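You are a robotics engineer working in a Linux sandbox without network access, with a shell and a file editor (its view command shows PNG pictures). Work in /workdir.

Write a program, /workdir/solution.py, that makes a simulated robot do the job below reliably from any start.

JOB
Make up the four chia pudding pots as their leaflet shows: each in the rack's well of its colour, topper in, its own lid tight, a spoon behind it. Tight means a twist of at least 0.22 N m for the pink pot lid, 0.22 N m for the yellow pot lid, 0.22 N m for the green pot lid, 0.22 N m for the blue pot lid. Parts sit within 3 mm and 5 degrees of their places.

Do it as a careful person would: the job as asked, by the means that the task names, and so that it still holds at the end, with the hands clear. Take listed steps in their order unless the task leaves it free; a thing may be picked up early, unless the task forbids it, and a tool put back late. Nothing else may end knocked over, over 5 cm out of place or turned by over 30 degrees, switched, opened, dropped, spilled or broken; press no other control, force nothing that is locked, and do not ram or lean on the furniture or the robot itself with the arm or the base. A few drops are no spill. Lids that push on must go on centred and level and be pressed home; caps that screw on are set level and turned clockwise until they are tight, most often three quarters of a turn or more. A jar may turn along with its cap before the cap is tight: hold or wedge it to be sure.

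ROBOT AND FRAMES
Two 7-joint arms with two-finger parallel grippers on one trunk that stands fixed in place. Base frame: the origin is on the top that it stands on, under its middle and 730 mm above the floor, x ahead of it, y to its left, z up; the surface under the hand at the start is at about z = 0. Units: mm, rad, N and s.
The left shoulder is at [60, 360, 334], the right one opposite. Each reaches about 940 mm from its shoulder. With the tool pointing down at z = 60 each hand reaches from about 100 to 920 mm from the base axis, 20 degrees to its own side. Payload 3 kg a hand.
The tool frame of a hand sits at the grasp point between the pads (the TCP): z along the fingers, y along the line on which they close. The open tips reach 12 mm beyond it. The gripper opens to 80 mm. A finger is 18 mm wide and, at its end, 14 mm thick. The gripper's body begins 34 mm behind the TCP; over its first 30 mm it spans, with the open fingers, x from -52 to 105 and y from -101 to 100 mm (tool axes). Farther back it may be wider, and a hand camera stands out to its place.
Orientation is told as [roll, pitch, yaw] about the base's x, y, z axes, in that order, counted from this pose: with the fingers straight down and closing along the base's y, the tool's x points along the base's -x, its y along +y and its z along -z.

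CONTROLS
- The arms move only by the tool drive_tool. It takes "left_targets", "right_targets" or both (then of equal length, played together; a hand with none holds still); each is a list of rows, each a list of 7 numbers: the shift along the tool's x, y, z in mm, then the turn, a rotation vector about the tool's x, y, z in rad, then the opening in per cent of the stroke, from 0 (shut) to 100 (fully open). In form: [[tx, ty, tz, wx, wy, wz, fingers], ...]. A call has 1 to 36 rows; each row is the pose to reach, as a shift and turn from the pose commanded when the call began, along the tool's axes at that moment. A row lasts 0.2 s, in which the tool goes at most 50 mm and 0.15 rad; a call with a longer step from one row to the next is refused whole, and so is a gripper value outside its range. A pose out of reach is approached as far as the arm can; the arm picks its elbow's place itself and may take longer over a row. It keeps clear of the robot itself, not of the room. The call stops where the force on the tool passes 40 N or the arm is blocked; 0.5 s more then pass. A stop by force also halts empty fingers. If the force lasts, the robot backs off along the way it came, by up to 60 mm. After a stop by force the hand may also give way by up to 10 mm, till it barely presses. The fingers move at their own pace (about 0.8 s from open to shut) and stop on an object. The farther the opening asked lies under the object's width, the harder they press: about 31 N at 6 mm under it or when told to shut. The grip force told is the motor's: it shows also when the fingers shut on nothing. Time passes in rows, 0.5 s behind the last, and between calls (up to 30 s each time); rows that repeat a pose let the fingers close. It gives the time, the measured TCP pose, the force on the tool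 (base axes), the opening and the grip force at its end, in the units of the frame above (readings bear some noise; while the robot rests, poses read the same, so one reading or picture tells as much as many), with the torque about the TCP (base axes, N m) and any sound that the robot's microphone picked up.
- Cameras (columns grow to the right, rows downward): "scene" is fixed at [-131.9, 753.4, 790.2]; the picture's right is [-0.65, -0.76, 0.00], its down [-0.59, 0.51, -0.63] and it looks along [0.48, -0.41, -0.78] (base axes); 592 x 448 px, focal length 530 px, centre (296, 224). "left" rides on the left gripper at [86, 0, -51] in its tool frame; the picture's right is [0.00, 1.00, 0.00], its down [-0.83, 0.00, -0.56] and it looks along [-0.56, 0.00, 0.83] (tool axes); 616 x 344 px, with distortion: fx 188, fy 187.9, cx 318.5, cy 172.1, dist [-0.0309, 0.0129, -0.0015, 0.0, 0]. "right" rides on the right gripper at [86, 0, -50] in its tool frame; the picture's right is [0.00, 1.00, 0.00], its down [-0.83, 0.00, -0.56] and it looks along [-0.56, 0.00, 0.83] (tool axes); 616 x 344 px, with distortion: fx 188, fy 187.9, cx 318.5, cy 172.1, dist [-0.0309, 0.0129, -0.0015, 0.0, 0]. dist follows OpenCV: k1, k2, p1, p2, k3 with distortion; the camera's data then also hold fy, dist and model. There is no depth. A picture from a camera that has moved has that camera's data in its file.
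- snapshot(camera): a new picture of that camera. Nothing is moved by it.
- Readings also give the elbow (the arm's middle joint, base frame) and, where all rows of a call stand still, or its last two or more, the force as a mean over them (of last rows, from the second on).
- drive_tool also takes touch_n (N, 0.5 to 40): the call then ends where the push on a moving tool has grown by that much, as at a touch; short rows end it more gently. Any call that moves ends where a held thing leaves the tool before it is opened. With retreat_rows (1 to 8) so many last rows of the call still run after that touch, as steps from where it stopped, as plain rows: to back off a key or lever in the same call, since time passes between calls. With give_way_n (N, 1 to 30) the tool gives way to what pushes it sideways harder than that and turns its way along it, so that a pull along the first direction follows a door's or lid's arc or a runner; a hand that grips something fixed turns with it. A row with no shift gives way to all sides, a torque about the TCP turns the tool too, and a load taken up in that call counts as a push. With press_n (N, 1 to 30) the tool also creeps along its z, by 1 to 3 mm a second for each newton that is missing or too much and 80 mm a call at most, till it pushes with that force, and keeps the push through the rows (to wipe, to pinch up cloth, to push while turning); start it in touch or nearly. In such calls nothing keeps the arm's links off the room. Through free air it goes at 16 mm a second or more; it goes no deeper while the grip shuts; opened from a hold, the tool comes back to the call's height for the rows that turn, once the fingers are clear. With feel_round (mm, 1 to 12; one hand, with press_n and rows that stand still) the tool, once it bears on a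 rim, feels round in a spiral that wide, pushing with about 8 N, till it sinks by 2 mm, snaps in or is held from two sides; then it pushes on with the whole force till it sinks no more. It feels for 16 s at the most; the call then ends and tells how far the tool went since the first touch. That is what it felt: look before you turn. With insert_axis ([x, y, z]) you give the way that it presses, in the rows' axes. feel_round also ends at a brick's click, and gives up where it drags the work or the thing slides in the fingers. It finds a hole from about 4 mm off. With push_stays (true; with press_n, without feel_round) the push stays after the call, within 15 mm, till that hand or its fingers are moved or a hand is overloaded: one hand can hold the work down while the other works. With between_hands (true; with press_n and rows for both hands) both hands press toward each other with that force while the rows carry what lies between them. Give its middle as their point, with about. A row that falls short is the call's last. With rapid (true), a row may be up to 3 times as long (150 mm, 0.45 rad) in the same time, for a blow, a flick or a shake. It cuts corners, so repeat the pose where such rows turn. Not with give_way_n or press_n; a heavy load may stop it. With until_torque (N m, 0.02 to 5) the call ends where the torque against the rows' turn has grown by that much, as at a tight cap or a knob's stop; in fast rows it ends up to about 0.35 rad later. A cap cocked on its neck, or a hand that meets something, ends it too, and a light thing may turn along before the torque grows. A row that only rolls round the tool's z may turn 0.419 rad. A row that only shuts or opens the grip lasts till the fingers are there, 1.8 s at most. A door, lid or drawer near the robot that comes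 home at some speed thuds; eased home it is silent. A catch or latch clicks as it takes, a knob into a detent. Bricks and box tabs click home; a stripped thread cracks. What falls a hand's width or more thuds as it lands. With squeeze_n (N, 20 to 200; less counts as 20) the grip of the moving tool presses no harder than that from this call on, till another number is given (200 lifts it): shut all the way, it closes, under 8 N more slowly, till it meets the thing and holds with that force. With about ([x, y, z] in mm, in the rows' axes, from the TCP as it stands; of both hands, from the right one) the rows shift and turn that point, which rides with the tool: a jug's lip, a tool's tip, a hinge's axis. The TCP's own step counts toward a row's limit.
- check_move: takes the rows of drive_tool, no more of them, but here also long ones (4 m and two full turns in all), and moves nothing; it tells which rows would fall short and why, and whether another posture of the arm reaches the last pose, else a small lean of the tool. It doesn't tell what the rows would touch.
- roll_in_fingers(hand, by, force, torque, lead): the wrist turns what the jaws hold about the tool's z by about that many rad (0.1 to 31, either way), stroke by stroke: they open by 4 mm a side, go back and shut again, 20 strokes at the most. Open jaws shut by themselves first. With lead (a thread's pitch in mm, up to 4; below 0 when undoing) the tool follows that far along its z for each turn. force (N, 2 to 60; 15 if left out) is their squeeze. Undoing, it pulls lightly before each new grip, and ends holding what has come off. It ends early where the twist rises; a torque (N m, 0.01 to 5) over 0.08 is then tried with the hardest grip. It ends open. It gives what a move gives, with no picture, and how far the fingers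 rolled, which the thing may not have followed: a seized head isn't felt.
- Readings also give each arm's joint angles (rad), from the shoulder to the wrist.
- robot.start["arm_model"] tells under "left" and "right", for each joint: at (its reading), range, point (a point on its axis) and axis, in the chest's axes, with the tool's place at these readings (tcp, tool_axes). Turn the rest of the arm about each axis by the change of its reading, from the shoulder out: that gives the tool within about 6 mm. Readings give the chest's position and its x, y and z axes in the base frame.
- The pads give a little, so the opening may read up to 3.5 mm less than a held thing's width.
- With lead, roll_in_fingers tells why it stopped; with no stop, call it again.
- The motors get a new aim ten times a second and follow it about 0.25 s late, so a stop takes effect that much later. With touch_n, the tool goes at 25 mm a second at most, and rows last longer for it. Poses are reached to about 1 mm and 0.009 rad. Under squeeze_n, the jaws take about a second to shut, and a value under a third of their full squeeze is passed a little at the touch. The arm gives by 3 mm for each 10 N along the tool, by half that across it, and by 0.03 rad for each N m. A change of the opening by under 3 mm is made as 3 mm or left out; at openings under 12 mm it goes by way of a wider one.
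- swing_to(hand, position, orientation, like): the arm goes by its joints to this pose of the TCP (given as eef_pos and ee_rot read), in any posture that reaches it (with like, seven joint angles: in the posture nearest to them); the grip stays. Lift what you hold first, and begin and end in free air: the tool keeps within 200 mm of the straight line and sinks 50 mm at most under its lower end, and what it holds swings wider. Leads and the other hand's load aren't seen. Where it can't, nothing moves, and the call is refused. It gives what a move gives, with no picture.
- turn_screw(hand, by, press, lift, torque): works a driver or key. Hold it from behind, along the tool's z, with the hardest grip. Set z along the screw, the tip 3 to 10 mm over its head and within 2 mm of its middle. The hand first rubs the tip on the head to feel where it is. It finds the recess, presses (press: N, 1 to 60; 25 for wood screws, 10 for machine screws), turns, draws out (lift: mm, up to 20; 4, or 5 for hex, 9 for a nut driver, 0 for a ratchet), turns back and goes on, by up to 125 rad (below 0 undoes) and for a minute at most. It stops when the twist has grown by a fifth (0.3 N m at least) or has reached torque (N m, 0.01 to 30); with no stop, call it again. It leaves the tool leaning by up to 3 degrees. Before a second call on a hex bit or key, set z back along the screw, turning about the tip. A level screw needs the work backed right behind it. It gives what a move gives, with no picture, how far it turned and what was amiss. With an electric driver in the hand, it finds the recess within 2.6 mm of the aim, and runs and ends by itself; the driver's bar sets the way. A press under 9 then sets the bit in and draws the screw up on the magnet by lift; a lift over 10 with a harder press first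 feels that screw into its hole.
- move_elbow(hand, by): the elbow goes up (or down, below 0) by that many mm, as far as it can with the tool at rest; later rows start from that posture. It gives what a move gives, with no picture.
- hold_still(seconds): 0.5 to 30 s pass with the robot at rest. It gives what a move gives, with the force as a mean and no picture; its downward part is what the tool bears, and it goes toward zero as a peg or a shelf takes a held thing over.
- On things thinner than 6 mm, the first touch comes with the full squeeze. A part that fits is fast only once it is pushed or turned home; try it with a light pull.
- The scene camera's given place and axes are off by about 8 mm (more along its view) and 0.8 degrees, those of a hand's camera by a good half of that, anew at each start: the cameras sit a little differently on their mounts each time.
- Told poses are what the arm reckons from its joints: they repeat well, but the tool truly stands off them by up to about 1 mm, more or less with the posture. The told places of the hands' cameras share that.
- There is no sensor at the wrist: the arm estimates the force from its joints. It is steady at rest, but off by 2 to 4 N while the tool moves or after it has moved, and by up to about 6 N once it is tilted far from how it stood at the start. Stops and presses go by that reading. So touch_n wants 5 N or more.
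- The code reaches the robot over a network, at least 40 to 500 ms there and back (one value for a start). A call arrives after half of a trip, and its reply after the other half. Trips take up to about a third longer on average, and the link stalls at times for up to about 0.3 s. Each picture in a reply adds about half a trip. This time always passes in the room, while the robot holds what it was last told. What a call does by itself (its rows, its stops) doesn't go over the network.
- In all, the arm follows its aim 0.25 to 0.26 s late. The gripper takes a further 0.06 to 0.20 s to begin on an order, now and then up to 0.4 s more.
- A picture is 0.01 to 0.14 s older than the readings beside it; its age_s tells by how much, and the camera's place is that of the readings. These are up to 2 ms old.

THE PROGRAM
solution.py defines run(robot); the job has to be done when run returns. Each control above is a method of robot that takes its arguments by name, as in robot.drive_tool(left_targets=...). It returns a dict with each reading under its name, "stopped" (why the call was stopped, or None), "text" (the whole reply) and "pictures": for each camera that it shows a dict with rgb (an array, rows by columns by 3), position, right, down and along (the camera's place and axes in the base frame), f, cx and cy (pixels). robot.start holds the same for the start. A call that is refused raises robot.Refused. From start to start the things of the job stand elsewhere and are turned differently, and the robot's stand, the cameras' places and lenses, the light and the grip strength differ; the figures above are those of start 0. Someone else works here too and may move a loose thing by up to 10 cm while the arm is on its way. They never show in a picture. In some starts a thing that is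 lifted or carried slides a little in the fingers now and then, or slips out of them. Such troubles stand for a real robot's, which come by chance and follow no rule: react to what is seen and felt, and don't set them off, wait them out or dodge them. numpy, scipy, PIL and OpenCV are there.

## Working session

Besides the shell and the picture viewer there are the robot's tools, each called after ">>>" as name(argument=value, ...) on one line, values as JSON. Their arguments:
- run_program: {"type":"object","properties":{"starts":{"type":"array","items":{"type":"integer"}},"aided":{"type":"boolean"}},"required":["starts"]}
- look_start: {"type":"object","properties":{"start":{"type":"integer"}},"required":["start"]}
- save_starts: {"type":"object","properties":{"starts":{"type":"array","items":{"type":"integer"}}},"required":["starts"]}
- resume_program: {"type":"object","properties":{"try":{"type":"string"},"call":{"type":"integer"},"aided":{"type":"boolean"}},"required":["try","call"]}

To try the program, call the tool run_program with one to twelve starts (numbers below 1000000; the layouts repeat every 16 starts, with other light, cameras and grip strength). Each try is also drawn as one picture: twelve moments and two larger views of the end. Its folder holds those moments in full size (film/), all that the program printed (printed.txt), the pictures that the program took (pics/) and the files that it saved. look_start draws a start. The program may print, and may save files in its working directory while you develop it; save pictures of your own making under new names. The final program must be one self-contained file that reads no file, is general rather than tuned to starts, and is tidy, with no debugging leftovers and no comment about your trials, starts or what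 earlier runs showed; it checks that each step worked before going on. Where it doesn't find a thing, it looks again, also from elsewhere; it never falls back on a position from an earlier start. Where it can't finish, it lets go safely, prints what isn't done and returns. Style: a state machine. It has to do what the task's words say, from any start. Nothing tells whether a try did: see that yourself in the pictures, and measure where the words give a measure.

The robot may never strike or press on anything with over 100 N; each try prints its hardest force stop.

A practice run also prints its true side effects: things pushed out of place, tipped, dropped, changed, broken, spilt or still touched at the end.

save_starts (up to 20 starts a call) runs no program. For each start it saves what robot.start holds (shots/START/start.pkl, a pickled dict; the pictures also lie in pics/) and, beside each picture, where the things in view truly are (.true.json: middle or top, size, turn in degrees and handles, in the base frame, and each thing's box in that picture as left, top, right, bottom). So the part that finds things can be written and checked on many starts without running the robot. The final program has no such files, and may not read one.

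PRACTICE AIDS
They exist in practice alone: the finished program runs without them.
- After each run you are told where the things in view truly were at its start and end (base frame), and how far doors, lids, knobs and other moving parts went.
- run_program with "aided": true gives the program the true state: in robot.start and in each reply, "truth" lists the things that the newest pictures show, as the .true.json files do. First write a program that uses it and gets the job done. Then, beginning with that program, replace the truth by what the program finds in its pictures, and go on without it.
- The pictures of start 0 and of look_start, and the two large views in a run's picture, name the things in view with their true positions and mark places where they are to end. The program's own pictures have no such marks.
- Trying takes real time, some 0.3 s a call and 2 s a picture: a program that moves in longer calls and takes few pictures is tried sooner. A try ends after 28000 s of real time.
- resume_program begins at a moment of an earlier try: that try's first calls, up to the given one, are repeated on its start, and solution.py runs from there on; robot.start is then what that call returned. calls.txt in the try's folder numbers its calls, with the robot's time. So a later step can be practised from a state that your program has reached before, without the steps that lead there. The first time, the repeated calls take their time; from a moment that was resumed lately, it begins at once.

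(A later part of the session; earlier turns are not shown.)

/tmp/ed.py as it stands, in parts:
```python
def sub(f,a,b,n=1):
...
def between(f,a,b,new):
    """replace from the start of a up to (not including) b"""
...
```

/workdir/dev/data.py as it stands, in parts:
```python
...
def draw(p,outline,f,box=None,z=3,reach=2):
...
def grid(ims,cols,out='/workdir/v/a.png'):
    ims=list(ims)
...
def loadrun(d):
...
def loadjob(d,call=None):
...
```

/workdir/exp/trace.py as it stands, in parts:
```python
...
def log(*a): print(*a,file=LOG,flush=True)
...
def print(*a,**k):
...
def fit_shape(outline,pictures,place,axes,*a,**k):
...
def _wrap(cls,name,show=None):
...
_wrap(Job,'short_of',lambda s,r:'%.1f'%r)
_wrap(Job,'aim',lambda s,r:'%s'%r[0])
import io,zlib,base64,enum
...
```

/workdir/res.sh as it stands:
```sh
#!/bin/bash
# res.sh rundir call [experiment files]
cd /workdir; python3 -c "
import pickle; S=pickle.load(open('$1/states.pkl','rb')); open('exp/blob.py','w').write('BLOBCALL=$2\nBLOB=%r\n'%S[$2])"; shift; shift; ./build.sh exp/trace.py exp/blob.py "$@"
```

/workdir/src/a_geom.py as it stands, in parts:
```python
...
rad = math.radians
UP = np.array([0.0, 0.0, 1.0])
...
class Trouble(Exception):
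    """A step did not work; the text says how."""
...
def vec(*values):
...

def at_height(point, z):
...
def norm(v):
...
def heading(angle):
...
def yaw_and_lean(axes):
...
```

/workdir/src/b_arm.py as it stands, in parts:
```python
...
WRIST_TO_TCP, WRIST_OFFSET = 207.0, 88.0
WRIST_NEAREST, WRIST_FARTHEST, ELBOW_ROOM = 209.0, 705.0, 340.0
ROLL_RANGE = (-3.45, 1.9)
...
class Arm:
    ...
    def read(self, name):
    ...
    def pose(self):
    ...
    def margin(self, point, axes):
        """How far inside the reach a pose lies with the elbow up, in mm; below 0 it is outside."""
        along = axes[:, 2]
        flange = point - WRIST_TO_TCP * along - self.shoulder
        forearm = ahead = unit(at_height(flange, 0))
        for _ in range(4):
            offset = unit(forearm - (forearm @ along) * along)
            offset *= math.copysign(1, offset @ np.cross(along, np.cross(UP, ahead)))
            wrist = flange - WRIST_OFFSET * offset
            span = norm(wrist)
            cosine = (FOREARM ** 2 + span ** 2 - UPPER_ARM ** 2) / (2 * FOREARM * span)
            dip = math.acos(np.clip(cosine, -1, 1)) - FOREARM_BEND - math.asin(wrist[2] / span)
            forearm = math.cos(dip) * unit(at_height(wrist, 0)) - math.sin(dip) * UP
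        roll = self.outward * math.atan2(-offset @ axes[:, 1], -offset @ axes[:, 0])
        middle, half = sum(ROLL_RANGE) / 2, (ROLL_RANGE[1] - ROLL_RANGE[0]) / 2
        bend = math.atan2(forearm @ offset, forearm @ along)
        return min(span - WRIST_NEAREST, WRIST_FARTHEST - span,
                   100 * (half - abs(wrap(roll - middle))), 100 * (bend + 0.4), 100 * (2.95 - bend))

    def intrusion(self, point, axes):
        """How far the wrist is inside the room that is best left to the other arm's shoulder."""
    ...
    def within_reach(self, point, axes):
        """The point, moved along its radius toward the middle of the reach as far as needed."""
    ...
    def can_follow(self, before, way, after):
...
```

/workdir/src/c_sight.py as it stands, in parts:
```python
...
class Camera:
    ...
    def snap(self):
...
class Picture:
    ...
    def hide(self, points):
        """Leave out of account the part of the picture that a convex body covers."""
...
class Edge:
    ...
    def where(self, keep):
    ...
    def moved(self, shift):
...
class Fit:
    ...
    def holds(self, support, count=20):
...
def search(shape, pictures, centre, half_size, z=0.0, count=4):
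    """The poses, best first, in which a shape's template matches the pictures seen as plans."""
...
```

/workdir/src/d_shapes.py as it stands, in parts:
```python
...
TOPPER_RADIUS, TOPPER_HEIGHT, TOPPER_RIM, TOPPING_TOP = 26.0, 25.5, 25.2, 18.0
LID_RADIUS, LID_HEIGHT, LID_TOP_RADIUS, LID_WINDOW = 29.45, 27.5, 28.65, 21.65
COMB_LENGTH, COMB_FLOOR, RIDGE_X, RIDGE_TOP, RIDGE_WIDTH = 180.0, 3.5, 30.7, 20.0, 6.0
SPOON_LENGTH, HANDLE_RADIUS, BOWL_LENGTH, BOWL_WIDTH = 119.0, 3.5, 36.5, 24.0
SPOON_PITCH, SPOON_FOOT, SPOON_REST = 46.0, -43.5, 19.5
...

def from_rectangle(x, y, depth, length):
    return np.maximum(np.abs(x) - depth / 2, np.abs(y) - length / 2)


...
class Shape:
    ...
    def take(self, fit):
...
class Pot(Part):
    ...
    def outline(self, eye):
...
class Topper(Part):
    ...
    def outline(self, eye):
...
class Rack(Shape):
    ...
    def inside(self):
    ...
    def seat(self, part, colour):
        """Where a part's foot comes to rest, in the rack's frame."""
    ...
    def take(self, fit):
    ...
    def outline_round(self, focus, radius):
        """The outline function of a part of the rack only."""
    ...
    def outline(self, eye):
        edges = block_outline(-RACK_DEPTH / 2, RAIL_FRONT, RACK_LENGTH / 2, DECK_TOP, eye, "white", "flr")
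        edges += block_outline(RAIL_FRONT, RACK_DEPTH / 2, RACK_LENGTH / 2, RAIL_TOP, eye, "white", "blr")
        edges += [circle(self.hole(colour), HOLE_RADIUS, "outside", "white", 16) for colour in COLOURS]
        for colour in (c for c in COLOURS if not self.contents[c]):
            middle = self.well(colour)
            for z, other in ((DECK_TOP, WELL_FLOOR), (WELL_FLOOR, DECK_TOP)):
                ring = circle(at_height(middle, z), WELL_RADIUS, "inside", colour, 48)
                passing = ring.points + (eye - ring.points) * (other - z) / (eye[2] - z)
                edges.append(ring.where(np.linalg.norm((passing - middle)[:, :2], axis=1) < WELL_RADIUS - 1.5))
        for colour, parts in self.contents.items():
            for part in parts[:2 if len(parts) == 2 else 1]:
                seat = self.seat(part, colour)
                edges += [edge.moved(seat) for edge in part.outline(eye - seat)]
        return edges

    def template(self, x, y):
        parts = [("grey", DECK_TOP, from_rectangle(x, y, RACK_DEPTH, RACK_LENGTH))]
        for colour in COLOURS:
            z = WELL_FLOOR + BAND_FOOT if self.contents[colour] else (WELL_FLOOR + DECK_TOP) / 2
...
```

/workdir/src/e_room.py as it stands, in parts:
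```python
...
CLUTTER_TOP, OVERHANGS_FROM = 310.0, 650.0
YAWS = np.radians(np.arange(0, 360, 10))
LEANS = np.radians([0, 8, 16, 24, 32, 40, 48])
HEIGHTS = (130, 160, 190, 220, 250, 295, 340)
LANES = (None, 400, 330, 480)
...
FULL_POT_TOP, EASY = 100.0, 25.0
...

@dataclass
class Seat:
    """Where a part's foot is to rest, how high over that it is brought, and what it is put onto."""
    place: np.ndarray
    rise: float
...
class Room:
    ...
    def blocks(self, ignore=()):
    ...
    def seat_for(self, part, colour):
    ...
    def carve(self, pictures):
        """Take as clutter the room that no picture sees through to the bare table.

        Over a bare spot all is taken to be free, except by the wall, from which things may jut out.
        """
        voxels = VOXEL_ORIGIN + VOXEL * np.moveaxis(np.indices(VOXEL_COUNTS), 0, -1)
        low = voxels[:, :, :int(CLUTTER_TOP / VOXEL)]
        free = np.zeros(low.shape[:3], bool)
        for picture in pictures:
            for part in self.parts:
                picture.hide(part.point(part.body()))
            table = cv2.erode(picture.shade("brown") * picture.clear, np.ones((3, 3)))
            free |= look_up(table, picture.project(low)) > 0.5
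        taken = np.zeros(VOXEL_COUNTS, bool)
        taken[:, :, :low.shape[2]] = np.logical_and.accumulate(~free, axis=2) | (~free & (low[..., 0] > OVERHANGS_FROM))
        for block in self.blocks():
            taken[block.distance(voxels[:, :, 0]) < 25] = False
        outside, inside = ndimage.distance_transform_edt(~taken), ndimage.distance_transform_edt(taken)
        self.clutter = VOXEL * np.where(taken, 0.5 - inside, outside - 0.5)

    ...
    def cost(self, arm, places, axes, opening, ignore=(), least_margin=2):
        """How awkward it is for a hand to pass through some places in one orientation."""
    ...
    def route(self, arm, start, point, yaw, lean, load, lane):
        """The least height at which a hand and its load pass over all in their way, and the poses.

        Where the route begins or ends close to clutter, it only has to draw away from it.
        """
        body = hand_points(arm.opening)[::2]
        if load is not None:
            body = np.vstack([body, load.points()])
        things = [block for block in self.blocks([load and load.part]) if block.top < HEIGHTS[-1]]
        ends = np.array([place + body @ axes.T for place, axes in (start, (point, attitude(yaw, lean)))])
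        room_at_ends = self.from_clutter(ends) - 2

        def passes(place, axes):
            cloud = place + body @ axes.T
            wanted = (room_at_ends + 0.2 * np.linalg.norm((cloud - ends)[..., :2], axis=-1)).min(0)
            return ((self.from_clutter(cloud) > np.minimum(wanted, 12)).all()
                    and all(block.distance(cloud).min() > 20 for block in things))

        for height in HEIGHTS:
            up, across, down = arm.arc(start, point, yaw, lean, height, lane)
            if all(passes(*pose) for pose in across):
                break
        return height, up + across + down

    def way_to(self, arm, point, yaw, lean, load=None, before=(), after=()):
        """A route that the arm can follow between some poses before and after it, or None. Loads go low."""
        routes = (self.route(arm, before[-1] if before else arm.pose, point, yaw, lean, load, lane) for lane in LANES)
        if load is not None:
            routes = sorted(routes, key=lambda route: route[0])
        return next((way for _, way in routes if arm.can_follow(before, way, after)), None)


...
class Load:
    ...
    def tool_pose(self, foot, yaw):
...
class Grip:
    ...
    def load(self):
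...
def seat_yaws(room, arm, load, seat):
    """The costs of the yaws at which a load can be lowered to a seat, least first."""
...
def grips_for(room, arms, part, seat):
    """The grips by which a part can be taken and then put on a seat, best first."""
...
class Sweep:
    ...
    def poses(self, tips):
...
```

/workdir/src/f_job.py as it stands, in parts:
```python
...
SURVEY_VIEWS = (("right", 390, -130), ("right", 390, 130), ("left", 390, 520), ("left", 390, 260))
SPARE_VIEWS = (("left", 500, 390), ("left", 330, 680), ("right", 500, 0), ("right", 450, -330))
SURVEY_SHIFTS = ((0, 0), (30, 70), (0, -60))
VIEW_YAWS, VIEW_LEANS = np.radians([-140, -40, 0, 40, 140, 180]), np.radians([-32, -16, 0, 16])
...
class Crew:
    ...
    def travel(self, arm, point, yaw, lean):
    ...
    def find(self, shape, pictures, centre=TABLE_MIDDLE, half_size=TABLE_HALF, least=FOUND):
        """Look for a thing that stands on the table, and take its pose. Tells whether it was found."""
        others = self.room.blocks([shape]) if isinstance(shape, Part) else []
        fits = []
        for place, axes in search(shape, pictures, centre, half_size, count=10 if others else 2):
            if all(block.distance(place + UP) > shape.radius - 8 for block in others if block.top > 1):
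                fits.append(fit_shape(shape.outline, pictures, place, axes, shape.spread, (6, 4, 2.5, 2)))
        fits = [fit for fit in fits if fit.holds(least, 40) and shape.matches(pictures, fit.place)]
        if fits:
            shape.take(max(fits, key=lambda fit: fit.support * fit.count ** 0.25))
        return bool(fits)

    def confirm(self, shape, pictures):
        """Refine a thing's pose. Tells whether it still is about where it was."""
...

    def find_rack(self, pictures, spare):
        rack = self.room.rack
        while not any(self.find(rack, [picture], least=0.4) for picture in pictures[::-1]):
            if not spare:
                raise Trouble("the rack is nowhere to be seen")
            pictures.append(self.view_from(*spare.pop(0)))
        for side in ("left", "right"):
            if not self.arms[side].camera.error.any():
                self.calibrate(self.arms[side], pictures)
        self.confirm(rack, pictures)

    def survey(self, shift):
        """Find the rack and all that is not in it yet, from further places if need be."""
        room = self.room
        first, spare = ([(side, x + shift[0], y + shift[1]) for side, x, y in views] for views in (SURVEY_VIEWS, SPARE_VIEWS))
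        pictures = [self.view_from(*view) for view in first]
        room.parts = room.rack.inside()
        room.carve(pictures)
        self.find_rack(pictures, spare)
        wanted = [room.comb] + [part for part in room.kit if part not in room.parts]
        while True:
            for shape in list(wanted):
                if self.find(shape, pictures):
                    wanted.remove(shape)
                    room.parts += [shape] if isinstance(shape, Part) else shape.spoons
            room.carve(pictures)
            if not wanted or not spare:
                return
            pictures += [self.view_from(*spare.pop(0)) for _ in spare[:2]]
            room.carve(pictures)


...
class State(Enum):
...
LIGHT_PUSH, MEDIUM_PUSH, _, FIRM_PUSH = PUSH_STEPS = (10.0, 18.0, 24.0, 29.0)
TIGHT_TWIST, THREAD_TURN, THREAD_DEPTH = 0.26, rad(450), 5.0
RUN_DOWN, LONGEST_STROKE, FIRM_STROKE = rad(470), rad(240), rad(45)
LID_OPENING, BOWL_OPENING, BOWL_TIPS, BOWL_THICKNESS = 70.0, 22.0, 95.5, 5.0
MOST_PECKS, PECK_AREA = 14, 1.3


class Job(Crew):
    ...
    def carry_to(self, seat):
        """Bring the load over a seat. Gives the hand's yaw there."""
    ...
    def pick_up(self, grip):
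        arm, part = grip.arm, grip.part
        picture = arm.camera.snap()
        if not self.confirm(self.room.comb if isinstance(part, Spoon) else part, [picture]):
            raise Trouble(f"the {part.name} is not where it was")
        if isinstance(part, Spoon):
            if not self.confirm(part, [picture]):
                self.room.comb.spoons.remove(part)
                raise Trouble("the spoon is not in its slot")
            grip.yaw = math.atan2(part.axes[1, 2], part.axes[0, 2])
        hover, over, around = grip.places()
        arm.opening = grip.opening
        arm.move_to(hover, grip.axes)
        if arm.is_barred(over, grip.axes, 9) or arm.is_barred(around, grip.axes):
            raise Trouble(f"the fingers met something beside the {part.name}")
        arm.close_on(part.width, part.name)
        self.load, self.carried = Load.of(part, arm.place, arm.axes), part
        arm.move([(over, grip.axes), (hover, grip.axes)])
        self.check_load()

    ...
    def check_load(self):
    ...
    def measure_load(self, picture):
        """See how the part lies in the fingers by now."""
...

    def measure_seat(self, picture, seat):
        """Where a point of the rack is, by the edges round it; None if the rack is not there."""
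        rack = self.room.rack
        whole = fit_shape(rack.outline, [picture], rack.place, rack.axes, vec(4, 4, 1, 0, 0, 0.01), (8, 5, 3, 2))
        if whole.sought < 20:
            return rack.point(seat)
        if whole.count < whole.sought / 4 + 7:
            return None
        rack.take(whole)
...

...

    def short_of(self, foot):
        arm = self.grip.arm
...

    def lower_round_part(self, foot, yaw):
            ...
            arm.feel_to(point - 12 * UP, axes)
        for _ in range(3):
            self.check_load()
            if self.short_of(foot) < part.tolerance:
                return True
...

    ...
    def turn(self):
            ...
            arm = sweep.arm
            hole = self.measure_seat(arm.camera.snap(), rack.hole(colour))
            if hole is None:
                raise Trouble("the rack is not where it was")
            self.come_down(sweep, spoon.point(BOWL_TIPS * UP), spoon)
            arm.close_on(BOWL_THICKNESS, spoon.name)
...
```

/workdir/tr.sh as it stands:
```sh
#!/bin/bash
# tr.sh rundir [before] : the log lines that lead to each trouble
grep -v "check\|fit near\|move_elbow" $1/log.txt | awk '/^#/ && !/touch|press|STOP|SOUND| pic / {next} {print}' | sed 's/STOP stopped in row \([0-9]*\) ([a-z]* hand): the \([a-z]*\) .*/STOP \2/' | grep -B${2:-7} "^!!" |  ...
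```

View /workdir/v/a.png

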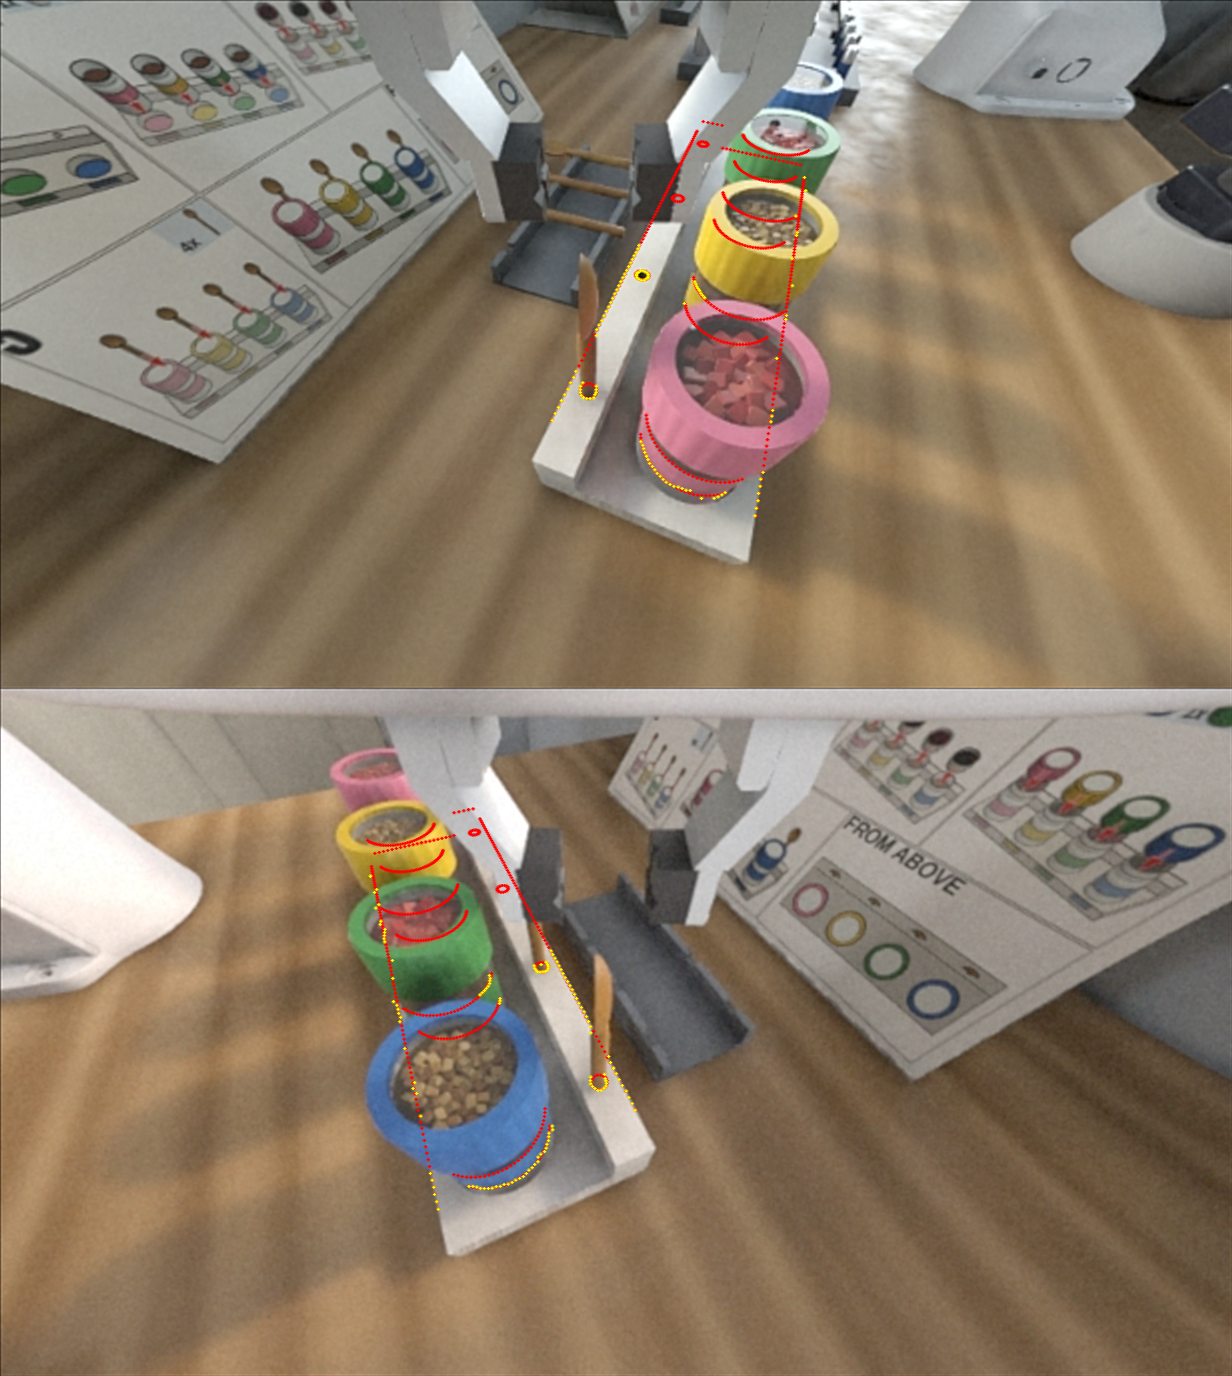

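```bash
cd /workdir; cat > /tmp/e.py <<'E'
exec(open('/workdir/dev/ed.py').read())
sub(S,'''def from_rectangle(x, y, depth, length):''','''def hidden(points, eye, foot, radius, height):
    """Which of some points an upright cylinder hides from an eye above it."""
    start, sight = points - foot, eye - points
    nearest = -(start * sight)[:, :2].sum(1) / (sight[:, :2] ** 2).sum(1)
    share = np.clip(nearest, np.maximum(-start[:, 2], 0) / sight[:, 2], (height - start[:, 2]) / sight[:, 2])
    return (share >= 0) & (np.linalg.norm((start + share[:, None] * sight)[:, :2], axis=1) < radius)


def from_rectangle(x, y, depth, length):''')
sub(S,'''                edges += [edge.moved(seat) for edge in part.outline(eye - seat)]
        return edges
''','''                edges += [edge.moved(seat) for edge in part.outline(eye - seat)]
        for colour, part in ((colour, part) for colour in COLOURS for part in self.contents[colour][:3]):
            body = self.seat(part, colour) - THREAD_DEPTH * UP, part.radius - 1.5, part.height + THREAD_DEPTH
            edges = [edge.where(~hidden(edge.points, eye, *body)) for edge in edges]
        return edges
''')
sub(S,'''LID_RADIUS, LID_HEIGHT, LID_TOP_RADIUS, LID_WINDOW = 29.45, 27.5, 28.65, 21.65
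''','''LID_RADIUS, LID_HEIGHT, LID_TOP_RADIUS, LID_WINDOW = 29.45, 27.5, 28.65, 21.65
THREAD_TURN, THREAD_DEPTH = rad(450), 5.0
''')
sub(J,"TIGHT_TWIST, THREAD_TURN, THREAD_DEPTH = 0.26, rad(450), 5.0","TIGHT_TWIST = 0.26")
sub(R,"LEANS = np.radians([0, 8, 16, 24, 32, 40, 48])","LEANS = np.radians([0, 8, 16, 24, 32, 40, 48, 55])")
sub(R,'''        for block in self.blocks():
            taken[block''','''        taken[:, :, low.shape[2]:] = voxels[:, :, low.shape[2]:, 0] > OVERHANGS_FROM
        for block in self.blocks():
            taken[block''')
sub(R,'''        """The least height at which a hand and its load pass over all in their way, and the poses.
''','''        """The least height at which a hand and its load pass all in their way (or infinity), and the poses.
''')
sub(R,'''            if all(passes(*pose) for pose in across):
                break
        return height, up + across + down
''','''            if all(passes(*pose) for pose in across):
                return height, up + across + down
        return math.inf, up + across + down
''')
between(R,'''        routes = (self.route(arm, before[-1]''','''

@dataclass
class Load''','''        routes = [self.route(arm, before[-1] if before else arm.pose, point, yaw, lean, load, lane) for lane in LANES]
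        routes.sort(key=lambda route: route[0] if load else route[0] == math.inf)
        return next((way for _, way in routes if arm.can_follow(before, way, after)), None)
''')
sub(J,'''SPARE_VIEWS = (("left", 500, 390), ("left", 330, 680), ("right", 500, 0), ("right", 450, -330))
SURVEY_SHIFTS = ((0, 0), (30, 70), (0, -60))''','''SPARE_VIEWS = (("left", 450, 390), ("left", 330, 680), ("right", 450, 0), ("right", 420, -330))
SURVEY_SHIFTS = (0, 60, -60)''')
sub(J,"[(side, x + shift[0], y + shift[1]) for side, x, y in views]","[(side, x, y + shift) for side, x, y in views]")
E
python3 /tmp/e.py; sed -n '/def way_to(/,/^class Load/p' src/e_room.py; cat dev/ed.py; cat > dev/t_rack.py <<'E'
exec(open('/workdir/dev/data.py').read())
import re
out=[]
for d in sys.argv[1:]:
    P,W=loadrun(d); L=open(d+'/log.txt').read().split('\n'); F=pickle.load(open(d+'/fits.pkl','rb')); seen=set()
    for i,n,place,axes,sup in F:
        if n!='rack' or i in seen or P[i].tag=='survey': continue
        seen.add(i); job=loadjob(d,P[i].call); rack=job.room.rack; p=P[i]
        if 'facing' not in p.tag and 'behind' not in p.tag: continue
        f=fit_shape(rack.outline,[p],at_height(place,0),axes,vec(4,4,1,0,0,.01),(8,5,3,2))
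        g=[fit_shape(rack.outline,[p],at_height(place,0)+s,axes,vec(4,4,1,0,0,.01),(8,5,3,2)) for s in (vec(30,0,0),vec(0,40,0),vec(-25,-25,0))]
        out.append((round(f.support,2),f.count,round(float(sup),2),[(round(x.support,2),x.count) for x in g if norm(x.place-f.place)>5],d[-4:],i,p.tag[6:12]))
out.sort(); print(len(out))
for o in out[:10]: print(o)
print(sorted([x for o in out for x in o[3]])[-15:])
E
python3 dev/t_rack.py runs/042_start101[0146]
```

```text
    def way_to(self, arm, point, yaw, lean, load=None, before=(), after=()):
        """A route that the arm can follow between some poses before and after it, or None. Loads go low."""
        routes = (self.route(arm, before[-1] if before else arm.pose, point, yaw, lean, load, lane) for lane in LANES)
        if load is not None:
            routes = sorted(routes, key=lambda route: route[0])
        return next((way for _, way in routes if arm.can_follow(before, way, after)), None)


@dataclass
class Load:
def sub(f,a,b,n=1):
    f={'B':'src/b_arm.py','R':'src/e_room.py','J':'src/f_job.py','S':'src/d_shapes.py','C':'src/c_sight.py','G':'src/a_geom.py','T':'exp/trace.py'}[f]; f='/workdir/'+f
    s=open(f).read(); assert s.count(a)>=1,(f,a); assert n==0 or s.count(a)==1,('many',f,a); open(f,'w').write(s.replace(a,b))
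def between(f,a,b,new):
    """replace from the start of a up to (not including) b"""
    f={'B':'src/b_arm.py','R':'src/e_room.py','J':'src/f_job.py','S':'src/d_shapes.py','C':'src/c_sight.py','G':'src/a_geom.py','T':'exp/trace.py'}[f]; f='/workdir/'+f
    s=open(f).read(); assert s.count(a)==1,(f,a,s.count(a)); i=s.index(a); j=s.index(b,i+1) if b else len(s); open(f,'w').write(s[:i]+new+s[j:])
45
(np.float64(0.22), 97, 0.22, [(np.float64(0.12), 44), (np.float64(0.13), 62), (np.float64(0.07), 35)], '1011', 96, 'facing')
(np.float64(0.22), 98, 0.22, [(np.float64(0.1), 38), (np.float64(0.14), 67), (np.float64(0.06), 32)], '1011', 89, 'facing')
(np.float64(0.22), 100, 0.23, [(np.float64(0.09), 35), (np.float64(0.13), 62), (np.float64(0.07), 33)], '1011', 93, 'facing')
(np.float64(0.23), 102, 0.23, [(np.float64(0.05), 20), (np.float64(0.16), 72), (np.float64(0.07), 37)], '1011', 83, 'facing')
(np.float64(0.23), 102, 0.23, [(np.float64(0.09), 33), (np.float64(0.14), 63), (np.float64(0.06), 32)], '1011', 64, 'facing')
(np.float64(0.25), 111, 0.25, [(np.float64(0.13), 49), (np.float64(0.15), 64), (np.float64(0.06), 28)], '1011', 86, 'facing')
(np.float64(0.27), 117, 0.26, [(np.float64(0.13), 49), (np.float64(0.13), 58), (np.float64(0.07), 33)], '1011', 80, 'facing')
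(np.float64(0.28), 111, 0.28, [(np.float64(0.2), 68), (np.float64(0.17), 63), (np.float64(0.03), 14)], '1011', 79, 'facing')
(np.float64(0.28), 119, 0.28, [(np.float64(0.13), 48), (np.float64(0.15), 66), (np.float64(0.07), 34)], '1011', 92, 'facing')
(np.float64(0.29), 120, 0.28, [(np.float64(0.04), 16), (np.float64(0.11), 45), (np.float64(0.06), 26)], '1014', 92, 'facing')
[(np.float64(0.17), 58), (np.float64(0.17), 63), (np.float64(0.17), 95), (np.float64(0.18), 63), (np.float64(0.19), 91), (np.float64(0.19), 101), (np.float64(0.2), 68), (np.float64(0.21), 28), (np.float64(0.22), 60), (np.float64(0.22), 82), (np.float64(0.22), 93), (np.float64(0.24), 103), (np.float64(0.27), 92), (np.float64(0.27), 93), (np.float64(0.29), 98)]Traceback (most recent call last):
  File "/tmp/e.py", line 2, in <module>
    sub(S,'''def from_rectangle(x, y, depth, length):''','''def hidden(points, eye, foot, radius, height):
        ^
NameError: name 'S' is not defined
```

```bash
cd /workdir; echo "G,B,C,S,R,J,T='GBCSRJT'" >> dev/ed.py; python3 /tmp/e.py; sed -i 's/round(f.support,2)/round(float(f.support),2)/; s/round(x.support,2)/round(float(x.support),2)/' dev/t_rack.py; python3 dev/t_rack.py runs/042_start101[0146]
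```

```text
45
(0.59, 88, 0.22, [(0.17, 30), (0.21, 42), (0.06, 16)], '1011', 89, 'facing')
(0.6, 89, 0.23, [(0.14, 26), (0.21, 42), (0.09, 21)], '1011', 83, 'facing')
(0.6, 90, 0.23, [(0.16, 27), (0.2, 40), (0.03, 8)], '1011', 93, 'facing')
(0.61, 90, 0.22, [(0.15, 30), (0.2, 41), (0.1, 24)], '1011', 96, 'facing')
(0.64, 94, 0.23, [(0.17, 30), (0.2, 41), (0.07, 16)], '1011', 64, 'facing')
(0.64, 96, 0.25, [(0.25, 48), (0.19, 28), (0.06, 15)], '1011', 86, 'facing')
(0.64, 115, 0.52, [(0.03, 5), (0.04, 9), (0.04, 7)], '1010', 62, 'facing')
(0.64, 178, 0.48, [(0.03, 8), (0.02, 6), (0.15, 41)], '1010', 67, 'facing')
(0.64, 199, 0.53, [(0.02, 7), (0.03, 8), (0.11, 43)], '1014', 79, 'facing')
(0.65, 97, 0.26, [(0.18, 35), (0.21, 31), (0.08, 21)], '1011', 80, 'facing')
[(0.21, 31), (0.21, 42), (0.21, 42), (0.22, 52), (0.22, 92), (0.24, 46), (0.25, 48), (0.25, 50), (0.26, 50), (0.26, 52), (0.26, 59), (0.28, 65), (0.29, 54), (0.29, 60), (0.33, 62)]
```

```bash
cd /workdir; cat > dev/t_rack.py <<'E'
exec(open('/workdir/dev/data.py').read())
out=[]
for d in sys.argv[1:]:
    P,W=loadrun(d); F=pickle.load(open(d+'/fits.pkl','rb')); seen=set()
    for k,(i,n,place,axes,sup) in enumerate(F):
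        if n!='rack' or i in seen or P[i].tag=='survey' or F[k-1][0]!=i: continue
        seen.add(i); job=loadjob(d,P[i].call); rack=job.room.rack; p=P[i]
        _,name,lp,la,_=max((f for f in F[k-4:k]),key=lambda f:f[4]); part=[q for q in job.room.parts if q.name==name]
        if not part: continue
        p.hide(lp+part[0].body()@la.T)
        f=fit_shape(rack.outline,[p],at_height(place,0),axes,vec(4,4,1,0,0,.01),(8,5,3,2))
        g=[fit_shape(rack.outline,[p],at_height(place,0)+s,axes,vec(4,4,1,0,0,.01),(8,5,3,2)) for s in (vec(30,0,0),vec(0,40,0),vec(-25,-25,0))]
        out.append((round(float(f.support),2),f.count,round(float(sup),2),[(round(float(x.support),2),x.count) for x in g if norm(x.place-f.place)>5],d[-4:],i,p.tag[:16]))
out.sort(); print(len(out))
for o in out[:10]: print(o)
print(sorted([x for o in out for x in o[3]])[-25:]); print(sorted(o[1] for o in out)[:10])
E
python3 dev/t_rack.py runs/042_start101[014567]; ./tr.sh runs/042_start1014 24 | head -70
```

```text
104
(0.04, 23, 0.04, [(0.03, 14), (0.02, 13), (0.02, 13)], '1015', 63, 'pink lid on')
(0.06, 39, 0.05, [(0.03, 25), (0.06, 35), (0.03, 15)], '1016', 43, 'pink lid on')
(0.07, 42, 0.07, [(0.02, 11), (0.02, 12), (0.01, 10)], '1015', 43, 'pink lid on')
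(0.09, 64, 0.07, [(0.06, 45), (0.03, 20), (0.03, 19)], '1014', 48, 'pink lid on')
(0.39, 27, 0.42, [(0.82, 18), (0.03, 4), (0.49, 31)], '1014', 44, 'pink lid on')
(0.44, 30, 0.49, [(0.86, 18), (0.24, 41), (0.03, 5)], '1014', 42, 'pink lid on')
(0.46, 29, 0.45, [(0.67, 18), (0.06, 8), (0.09, 7)], '1014', 43, 'pink lid on')
(0.48, 35, 0.48, [(0.65, 13), (0.24, 40), (0.06, 6)], '1014', 41, 'pink lid on')
(0.49, 36, 0.49, [(0.75, 15), (0.05, 9), (0.03, 4)], '1014', 66, 'pink lid on')
(0.5, 93, 0.53, [(0.07, 13), (0.23, 31), (0.02, 6)], '1014', 34, 'topper in the gr')
[(0.31, 158), (0.31, 162), (0.33, 60), (0.37, 99), (0.38, 54), (0.38, 73), (0.38, 105), (0.41, 27), (0.41, 102), (0.41, 121), (0.41, 126), (0.42, 88), (0.43, 108), (0.44, 106), (0.48, 158), (0.49, 31), (0.49, 115), (0.5, 123), (0.53, 46), (0.61, 17), (0.65, 13), (0.67, 18), (0.75, 15), (0.82, 18), (0.86, 18)]
[23, 26, 27, 29, 30, 35, 36, 39, 42, 47]
   fit pink lid [318.6 284.1 142.4] d [-0.  -0.   4.9] tilt 1.0 sup 0.81 n 57
   fit pink lid [318.7 284.1 142.3] d [ 0.  -0.   9.9] tilt 0.9 sup 0.80 n 57
   fit pink lid [318.8 283.9 140.1] d [ 0.2 -0.2 12.6] tilt 1.3 sup 0.56 n 43
   measure_load [-10.7   0.7  18.3] lean 31.1
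   fit rack [328.7 158.    0. ] d [5.6 4.2 0. ] tilt 0.0 sup 0.45 n 32
#305 pic 44
   fit pink lid [324.7 289.2 142.8] d [-0.3  0.3  0.4] tilt 0.5 sup 0.73 n 51
   fit pink lid [324.8 289.1 142.7] d [-0.2  0.3  5.3] tilt 0.4 sup 0.73 n 51
   fit pink lid [324.8 289.1 142.7] d [-0.2  0.2 10.3] tilt 0.4 sup 0.74 n 52
   fit pink lid [325.  289.  139.8] d [-0.1  0.1 12.4] tilt 1.3 sup 0.48 n 38
   measure_load [-10.3   0.7  18.2] lean 30.8
   fit rack [332.3 157.5   0.1] d [ 3.6 -0.5  0.1] tilt 0.0 sup 0.42 n 31
   aim [329.6 287.4  77.1]
#309 l8 t800 [329.6 287.1 117.9] [-50.   30.8] F [-0.7  1.8  0.8] Mz 0.35 w58.5 touch_n=7.0 STOP force
   short_of 19.9
#310 l2 t817 [328.2 285.2 117.9] [-51.5  30.4] F [2.9 3.7 7.6] Mz 0.48 w58.5 feel_round=3 press_n=10.0
     []
   short_of 20.0
#312 l2 t836 [328.4 287.2 117.1] [-48.9  30.7] F [-4.8 -1.2  8.4] Mz 0.24 w58.5 feel_round=3 press_n=10.0
     []
   short_of 20.3
#314 l2 t855 [328.1 285.2 117.5] [-49.5  30.8] F [2.1 3.7 7.4] Mz 0.18 w58.5 feel_round=3 press_n=10.0
     []
   short_of 19.7
!! pink lid on: the pink lid does not go in
--
#799 pic 98
   fit rack [325.2 163.2   0. ] d [-0.6  0.4  0. ] tilt 0.0 sup 0.60 n 659
   fit yellow lid [316.7 207.9  71.8] d [ 1.3  1.3 -0.2] tilt 0.3 sup 0.91 n 269
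   look_at [316.7 207.9  71.8] tilt 0.3 sup 0.91
   fit yellow lid [316.7 207.9  71.8] d [ 1.3  1.3 -0.2] tilt 0.3 sup 0.91 n 269
   look_at [316.7 207.9  71.8] tilt 0.3 sup 0.91
   fit spoon [372.3 200.2   7.6] d [0.5 0.2 1.6] tilt 1.2 sup 0.70 n 197
   fit spoon [372.3 200.2   7.7] d [ 0.5  0.2 -6.3] tilt 1.2 sup 0.68 n 193
   fit spoon [371.6 200.   20. ] d [-0.3 -0.  -2. ] tilt 0.5 sup 0.64 n 181
   fit spoon [370.8 199.5  36.9] d [-1.1 -0.5  6.9] tilt 1.1 sup 0.62 n 173
   look_at [372.3 200.2   7.6] tilt 1.2 sup 0.70
#802 pic 99
#805 pic 100
   fit rack [325.3 163.    0. ] d [ 0.1 -0.2  0. ] tilt 0.0 sup 0.63 n 587
   fit pink lid [329.2 293.5  72. ] d [-2.1  0.7  0. ] tilt 0.4 sup 0.82 n 243
   look_at [329.2 293.5  72. ] tilt 0.4 sup 0.82
   fit pink lid [329.2 293.5  72. ] d [-2.1  0.7  0. ] tilt 0.4 sup 0.82 n 243
   look_at [329.2 293.5  72. ] tilt 0.4 sup 0.82
   fit spoon [385.  284.9   6.9] d [ 1.1 -0.1  0.9] tilt 1.6 sup 0.69 n 194
   fit spoon [384.9 284.9   6.9] d [ 1.  -0.1 -7.1] tilt 1.6 sup 0.70 n 197
   fit spoon [384.  284.9  24.4] d [ 0.1 -0.1  2.4] tilt 1.1 sup 0.67 n 190
   fit spoon [383.3 284.7  36.1] d [-0.7 -0.3  6.1] tilt 1.5 sup 0.59 n 166
   look_at [384.9 284.9   6.9] tilt 1.6 sup 0.70
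== finish spoon facing the blue pot
!! All four pots are made up.
```

```bash
cd /workdir; grep -n "pink lid on" runs/042_start1014/log.txt | head -5; sed -n '/== fetch pink lid on/,/does not go in/p' runs/042_start1014/log.txt | grep -v "fit pink\|fit near\|check" | head -34 | cut -c1-130; cat > /tmp/t.py <<'E'
exec(open('/workdir/dev/data.py').read())
d='runs/042_start1014'
P,W=loadrun(d); ims=[]; F=pickle.load(open(d+'/fits.pkl','rb'))
for i in (41,42,44,66):
    p=P[i]; job=loadjob(d,p.call); rack=job.room.rack
    _,_,place,axes,_=[f for f in F if f[0]==i and f[1]=='rack'][0]
    ims.append(draw(p,rack.outline,Fit(place,axes,0,0,0),(0,0,616,344),1))
grid(ims,2)
E
python3 /tmp/t.py
```

```text
388:== fetch pink lid on
399:== insert pink lid on
501:!! pink lid on: the pink lid does not go in
502:== release pink lid on
509:== check pink lid on
== fetch pink lid on
#261 l23 t632 [239.3 490.6 106.7] [39.9 32. ] F [0.  0.3 0.8] Mz 0.08 w80.1
#262 move_elbow t633 [-0.002, -0.159, -0.688, 2.901, -0.098, 0.927, 0.124] [73.1, 411.9, 656.1] None
   approach left [212.3 468.8   0. ] cost 14 yaw 40 lean 32
#264 pic 39
#265 l2 t638 [238.  490.7 105.5] [39.9 32. ] F [-0.3  0.3  1.6] Mz 0.10 w80.1
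#266 l16 t642 [212.1 469.3  51.3] [39.9 32. ] F [0.  0.2 0.7] Mz 0.00 w80.1 touch_n=9
#267 l8 t644 [212.5 468.7  20.8] [40.4 32. ] F [ 0.4 -0.4  0.9] Mz -0.02 w80.1 touch_n=7.0
#268 l2 t646 [212.2 469.1  20.7] [40.4 32. ] F [ 0.7 -0.4  0.7] Mz -0.08 w58.5
#269 l4 t648 [238.1 491.  106.3] [39.9 32. ] F [0.6 0.2 0.8] Mz -0.14 w58.5
== insert pink lid on
#271 l17 t654 [310.9 283.7 162.7] [-49.7  32.2] F [-0.1  2.4  0.6] Mz 0.29 w58.5
#272 pic 40
   measure_load [-11.    0.7  18.1] lean 32.3
   fit rack [323.4 153.7   0.1] d [ 8.7 -0.4  0.1] tilt 0.0 sup 0.70 n 21
#274 l4 t658 [319.7 282.9 162.7] [-50.2  32.1] F [-0.9  2.4  0.3] Mz 0.24 w58.5
#275 pic 41
   measure_load [-10.8   0.7  18.1] lean 32.3
   fit rack [322.5 153.6  -0.1] d [-0.9 -0.  -0.1] tilt 0.0 sup 0.48 n 36
   aim [318.6 283.5  76.9]
#276 l2 t660 [317.9 282.2 123.9] [-50.1  32.1] F [0.3 1.6 0.7] Mz 0.29 w58.5
#277 l2 t661 [317.9 282.2 123.9] [-50.1  32.2] F [0.2 1.5 0.7] Mz 0.29 w58.5
#278 l2 t662 [319.4 283.1 124. ] [-49.8  32.5] F [0.2 1.8 0.8] Mz 0.30 w58.5
#279 l8 t664 [318.8 281.8 117.9] [-49.7  32.4] F [-0.1  2.1  0.4] Mz 0.30 w58.5 touch_n=7.0 STOP stopped in row 4 (left hand): the
   short_of 19.9
#280 l2 t681 [319.8 284.4 117.7] [-50.9  32.4] F [-4.3 -0.4  8. ] Mz 0.18 w58.5 feel_round=3 press_n=10.0
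     []
#281 l2 t683 [320.  284.7 118.7] [-49.8  32.3] F [-0.9  2.   0.1] Mz 0.22 w58.5
   short_of 20.7
#282 l2 t700 [317.6 283.8 117.7] [-49.8  32.2] F [1.4 1.2 7.4] Mz 0.36 w58.5 feel_round=3 press_n=10.0
     []
#283 l2 t702 [316.8 284.7 117.5] [-49.6  32.3] F [-1.   2.   0.2] Mz 0.32 w58.5
   short_of 19.5
#284 l2 t719 [316.2 286.9 117.7] [-49.   32.1] F [-1.8  0.1  8.5] Mz 0.15 w58.5 feel_round=3 press_n=10.0
```

View /workdir/v/a.png

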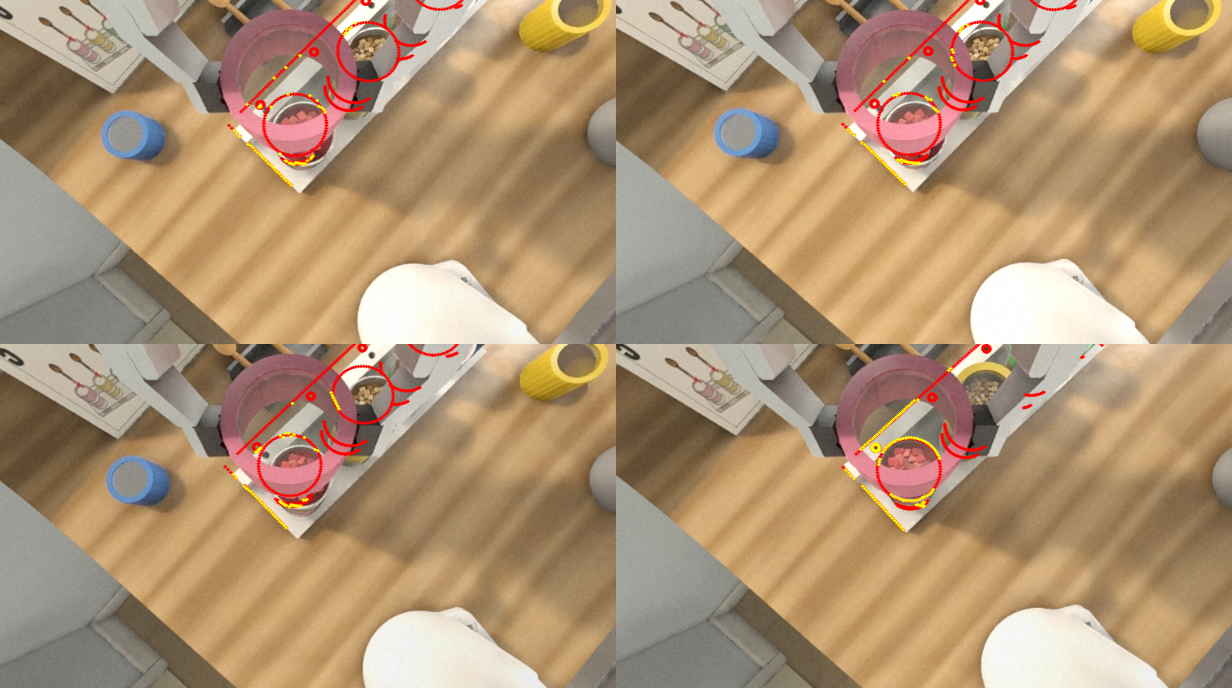

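```bash
cd /workdir; cat > /tmp/e.py <<'E'
exec(open('/workdir/dev/ed.py').read())
between(J,'''    def measure_seat(self''','''    def short_of(''','''    def shows_rack(self, picture):
        """Whether a picture bears out the rack's pose. The more edges it shows, the more it may correct it."""
        rack = self.room.rack
        fit = fit_shape(rack.outline, [picture], rack.place, rack.axes, vec(4, 4, 1, 0, 0, 0.01), (8, 5, 3, 2))
        shown = fit.holds(0.52) and norm(fit.place - rack.place) < fit.count / 25
        if shown:
            rack.take(fit)
        return shown

    def measure_seat(self, picture, seat):
        """Where a point of the rack is, by the edges round it."""
        rack = self.room.rack
        fit = fit_shape(rack.outline_round(seat, 100), [picture], rack.place, rack.axes, vec(1, 1, 1, 0, 0, 0), (2, 2))
        return fit.place + fit.axes @ seat if fit.holds(0.5, 40) else rack.point(seat)

    def look_past_load(self):
        """Find the rack anew from higher up and aside, where the load hides less of it."""
        arm = self.grip.arm
        yaw, _ = yaw_and_lean(arm.axes)
        poses = [self.load.tool_pose(at_height(arm.place + 80 * heading(yaw + turn), 170), yaw) for turn in ASIDE]
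        point, _ = min(poses, key=lambda pose: self.room.cost(arm, [pose[0]], pose[1], arm.width) // EASY)
        self.travel(arm, arm.within_reach(point, arm.axes), yaw, self.load.lean)
        picture = arm.camera.snap()
        self.measure_load(picture)
        self.locate_rack([picture])

    def aim(self, doubt):
        """Bring the load over its seat and look. Gives the seat's place and the hand's yaw."""
        arm, load, colour = self.grip.arm, self.load, self.step.colour
        if doubt:
            self.look_past_load()
        for _ in range(4):
            yaw, lean = self.carry_to(self.room.seat_for(load.part, colour)), load.lean
            picture = arm.camera.snap()
            self.measure_load(picture)
            if not doubt and not self.shows_rack(picture):
                return self.aim(doubt=True)
            foot = self.measure_seat(picture, self.room.rack.seat(load.part, colour))
            if norm((load.tool_pose(foot, yaw)[0] - arm.place)[:2]) < 8 and abs(load.lean - lean) < rad(4):
                return foot, yaw
        raise Trouble(f"the {load.part.name} does not keep still in the fingers")

''')
sub(J,'''        for _ in range(3):
            self.check_load()
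            if self.short_of(foot) < part.tolerance:''','''        for _ in range(2):
            self.check_load()
            if self.short_of(foot) < part.tolerance:''')
sub(J,'''        for _ in range(3):
            if lower(*self.aim()):''','''        for doubt in (False, True, True):
            if lower(*self.aim(doubt)):''')
sub(J,'''            hole = self.measure_seat(arm.camera.snap(), rack.hole(colour))
            if hole is None:
                raise Trouble("the rack is not where it was")
''','''            picture = arm.camera.snap()
            if not self.shows_rack(picture):
                self.locate_rack([picture])
                if norm(spoon.point(BOWL_TIPS * UP) - tips) > 5:
                    continue
            hole = self.measure_seat(picture, rack.hole(colour))
''')
sub(J,'''        self.confirm(rack, pictures)
        for part in inside[''','''        self.locate_rack(pictures)
        for part in inside[''')
sub(J,'''        fits = []
        for place, axes in search(shape, pictures, centre, half_size, count=10 if others else 2):
''','''        fits = []
        guesses = search(shape, pictures, centre, half_size, count=10 if others else 2)
        for place, axes in guesses + ([] if others else [(shape.place, shape.axes)]):
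''')
sub(J,'''    def find_rack(self, pictures, spare):''','''    def locate_rack(self, pictures):
        if not self.find(self.room.rack, pictures, self.room.rack.place, vec(130, 130)):
            raise Trouble("the rack is not where it was")

    def find_rack(self, pictures, spare):''')
sub(J,"MOST_PECKS, PECK_AREA = 14, 1.3\n","MOST_PECKS, PECK_AREA = 14, 1.3\nASIDE = np.radians([0, 45, -45, 90, -90])\n")
sub(B,'''        return min(span - WRIST_NEAREST, WRIST_FARTHEST - span,
''','''        return min(span - WRIST_NEAREST, WRIST_FARTHEST - span, MOST_INTRUSION - self.intrusion(point, axes),
''')
sub(B,"WRIST_NEAREST, WRIST_FARTHEST, ELBOW_ROOM = 209.0, 705.0, 340.0","WRIST_NEAREST, WRIST_FARTHEST, ELBOW_ROOM, MOST_INTRUSION = 209.0, 705.0, 340.0, 140.0")
E
python3 /tmp/e.py; sed -n '/def way_to(/,/^class Load/p' src/e_room.py; cat > /tmp/t.py <<'E'
exec(open('/workdir/dev/data.py').read())
print(math.inf//EASY)
d='runs/042_start1015'
job=loadjob(d,269); room=job.room; arms=job.arms
lid=[p for p in room.parts if p.name=='pink lid'][0]
for g in grips_for(room,arms.values(),lid,room.seat_for(lid,'pink')): print(g.arm.side,round(g.cost),np.degrees([g.yaw,g.lean]).round(), [(round(c),round(math.degrees(y))) for c,y in seat_yaws(room,g.arm,g.load(),room.seat_for(lid,'pink'))[:6]])
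E
python3 /tmp/t.py
```

```text
    def way_to(self, arm, point, yaw, lean, load=None, before=(), after=()):
        """A route that the arm can follow between some poses before and after it, or None. Loads go low."""
        routes = [self.route(arm, before[-1] if before else arm.pose, point, yaw, lean, load, lane) for lane in LANES]
        routes.sort(key=lambda route: route[0] if load else route[0] == math.inf)
        return next((way for _, way in routes if arm.can_follow(before, way, after)), None)


@dataclass
class Load:
nan
left 22 [10. 55.] [(1, 40), (1, 50), (5, 30), (6, 60), (8, 10), (12, 0)]
left 29 [350.  55.] [(1, 40), (1, 50), (5, 30), (6, 60), (8, 10), (12, 0)]
left 60 [340.  55.] [(1, 40), (1, 50), (5, 30), (6, 60), (8, 10), (12, 0)]
right 70 [340.  55.] [(8, 10), (9, 30), (12, 20), (12, 0), (26, 330), (26, 320)]
```

```bash
cd /workdir; cat > /tmp/e.py <<'E'
exec(open('/workdir/dev/ed.py').read())
sub(J,"key=lambda pose: self.room.cost(arm, [pose[0]], pose[1], arm.width) // EASY)","key=lambda pose: max(EASY, self.room.cost(arm, pose[:1], pose[1], arm.width)))")
sub(T,"_wrap(Job,'aim',","_wrap(Job,'look_past_load',lambda s,r:'%s'%s.room.rack.place)\n_wrap(Job,'aim',")
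E
python3 /tmp/e.py; cat > exp/n2.py <<'E'
_ch2=Job.choose; NCH=[0]
def _stop(self):
    NCH[0]+=1
    if NCH[0]>2: return State.END
    return _ch2(self)
Job.choose=_stop
E
./res.sh runs/042_start1015 269 exp/n2.py; grep "^STATE" runs/042_start1014/log.txt | tr '\n' ' '
```

```text
STATE 66 STATE 96 STATE 133 STATE 156 STATE 177 STATE 196 STATE 214 STATE 236 STATE 259 STATE 346 STATE 365 STATE 407 STATE 428 STATE 465 STATE 485 STATE 523 STATE 545 STATE 592 STATE 623 STATE 635 STATE 654 STATE 666 STATE 697 STATE 712 STATE 744 STATE 773 
```

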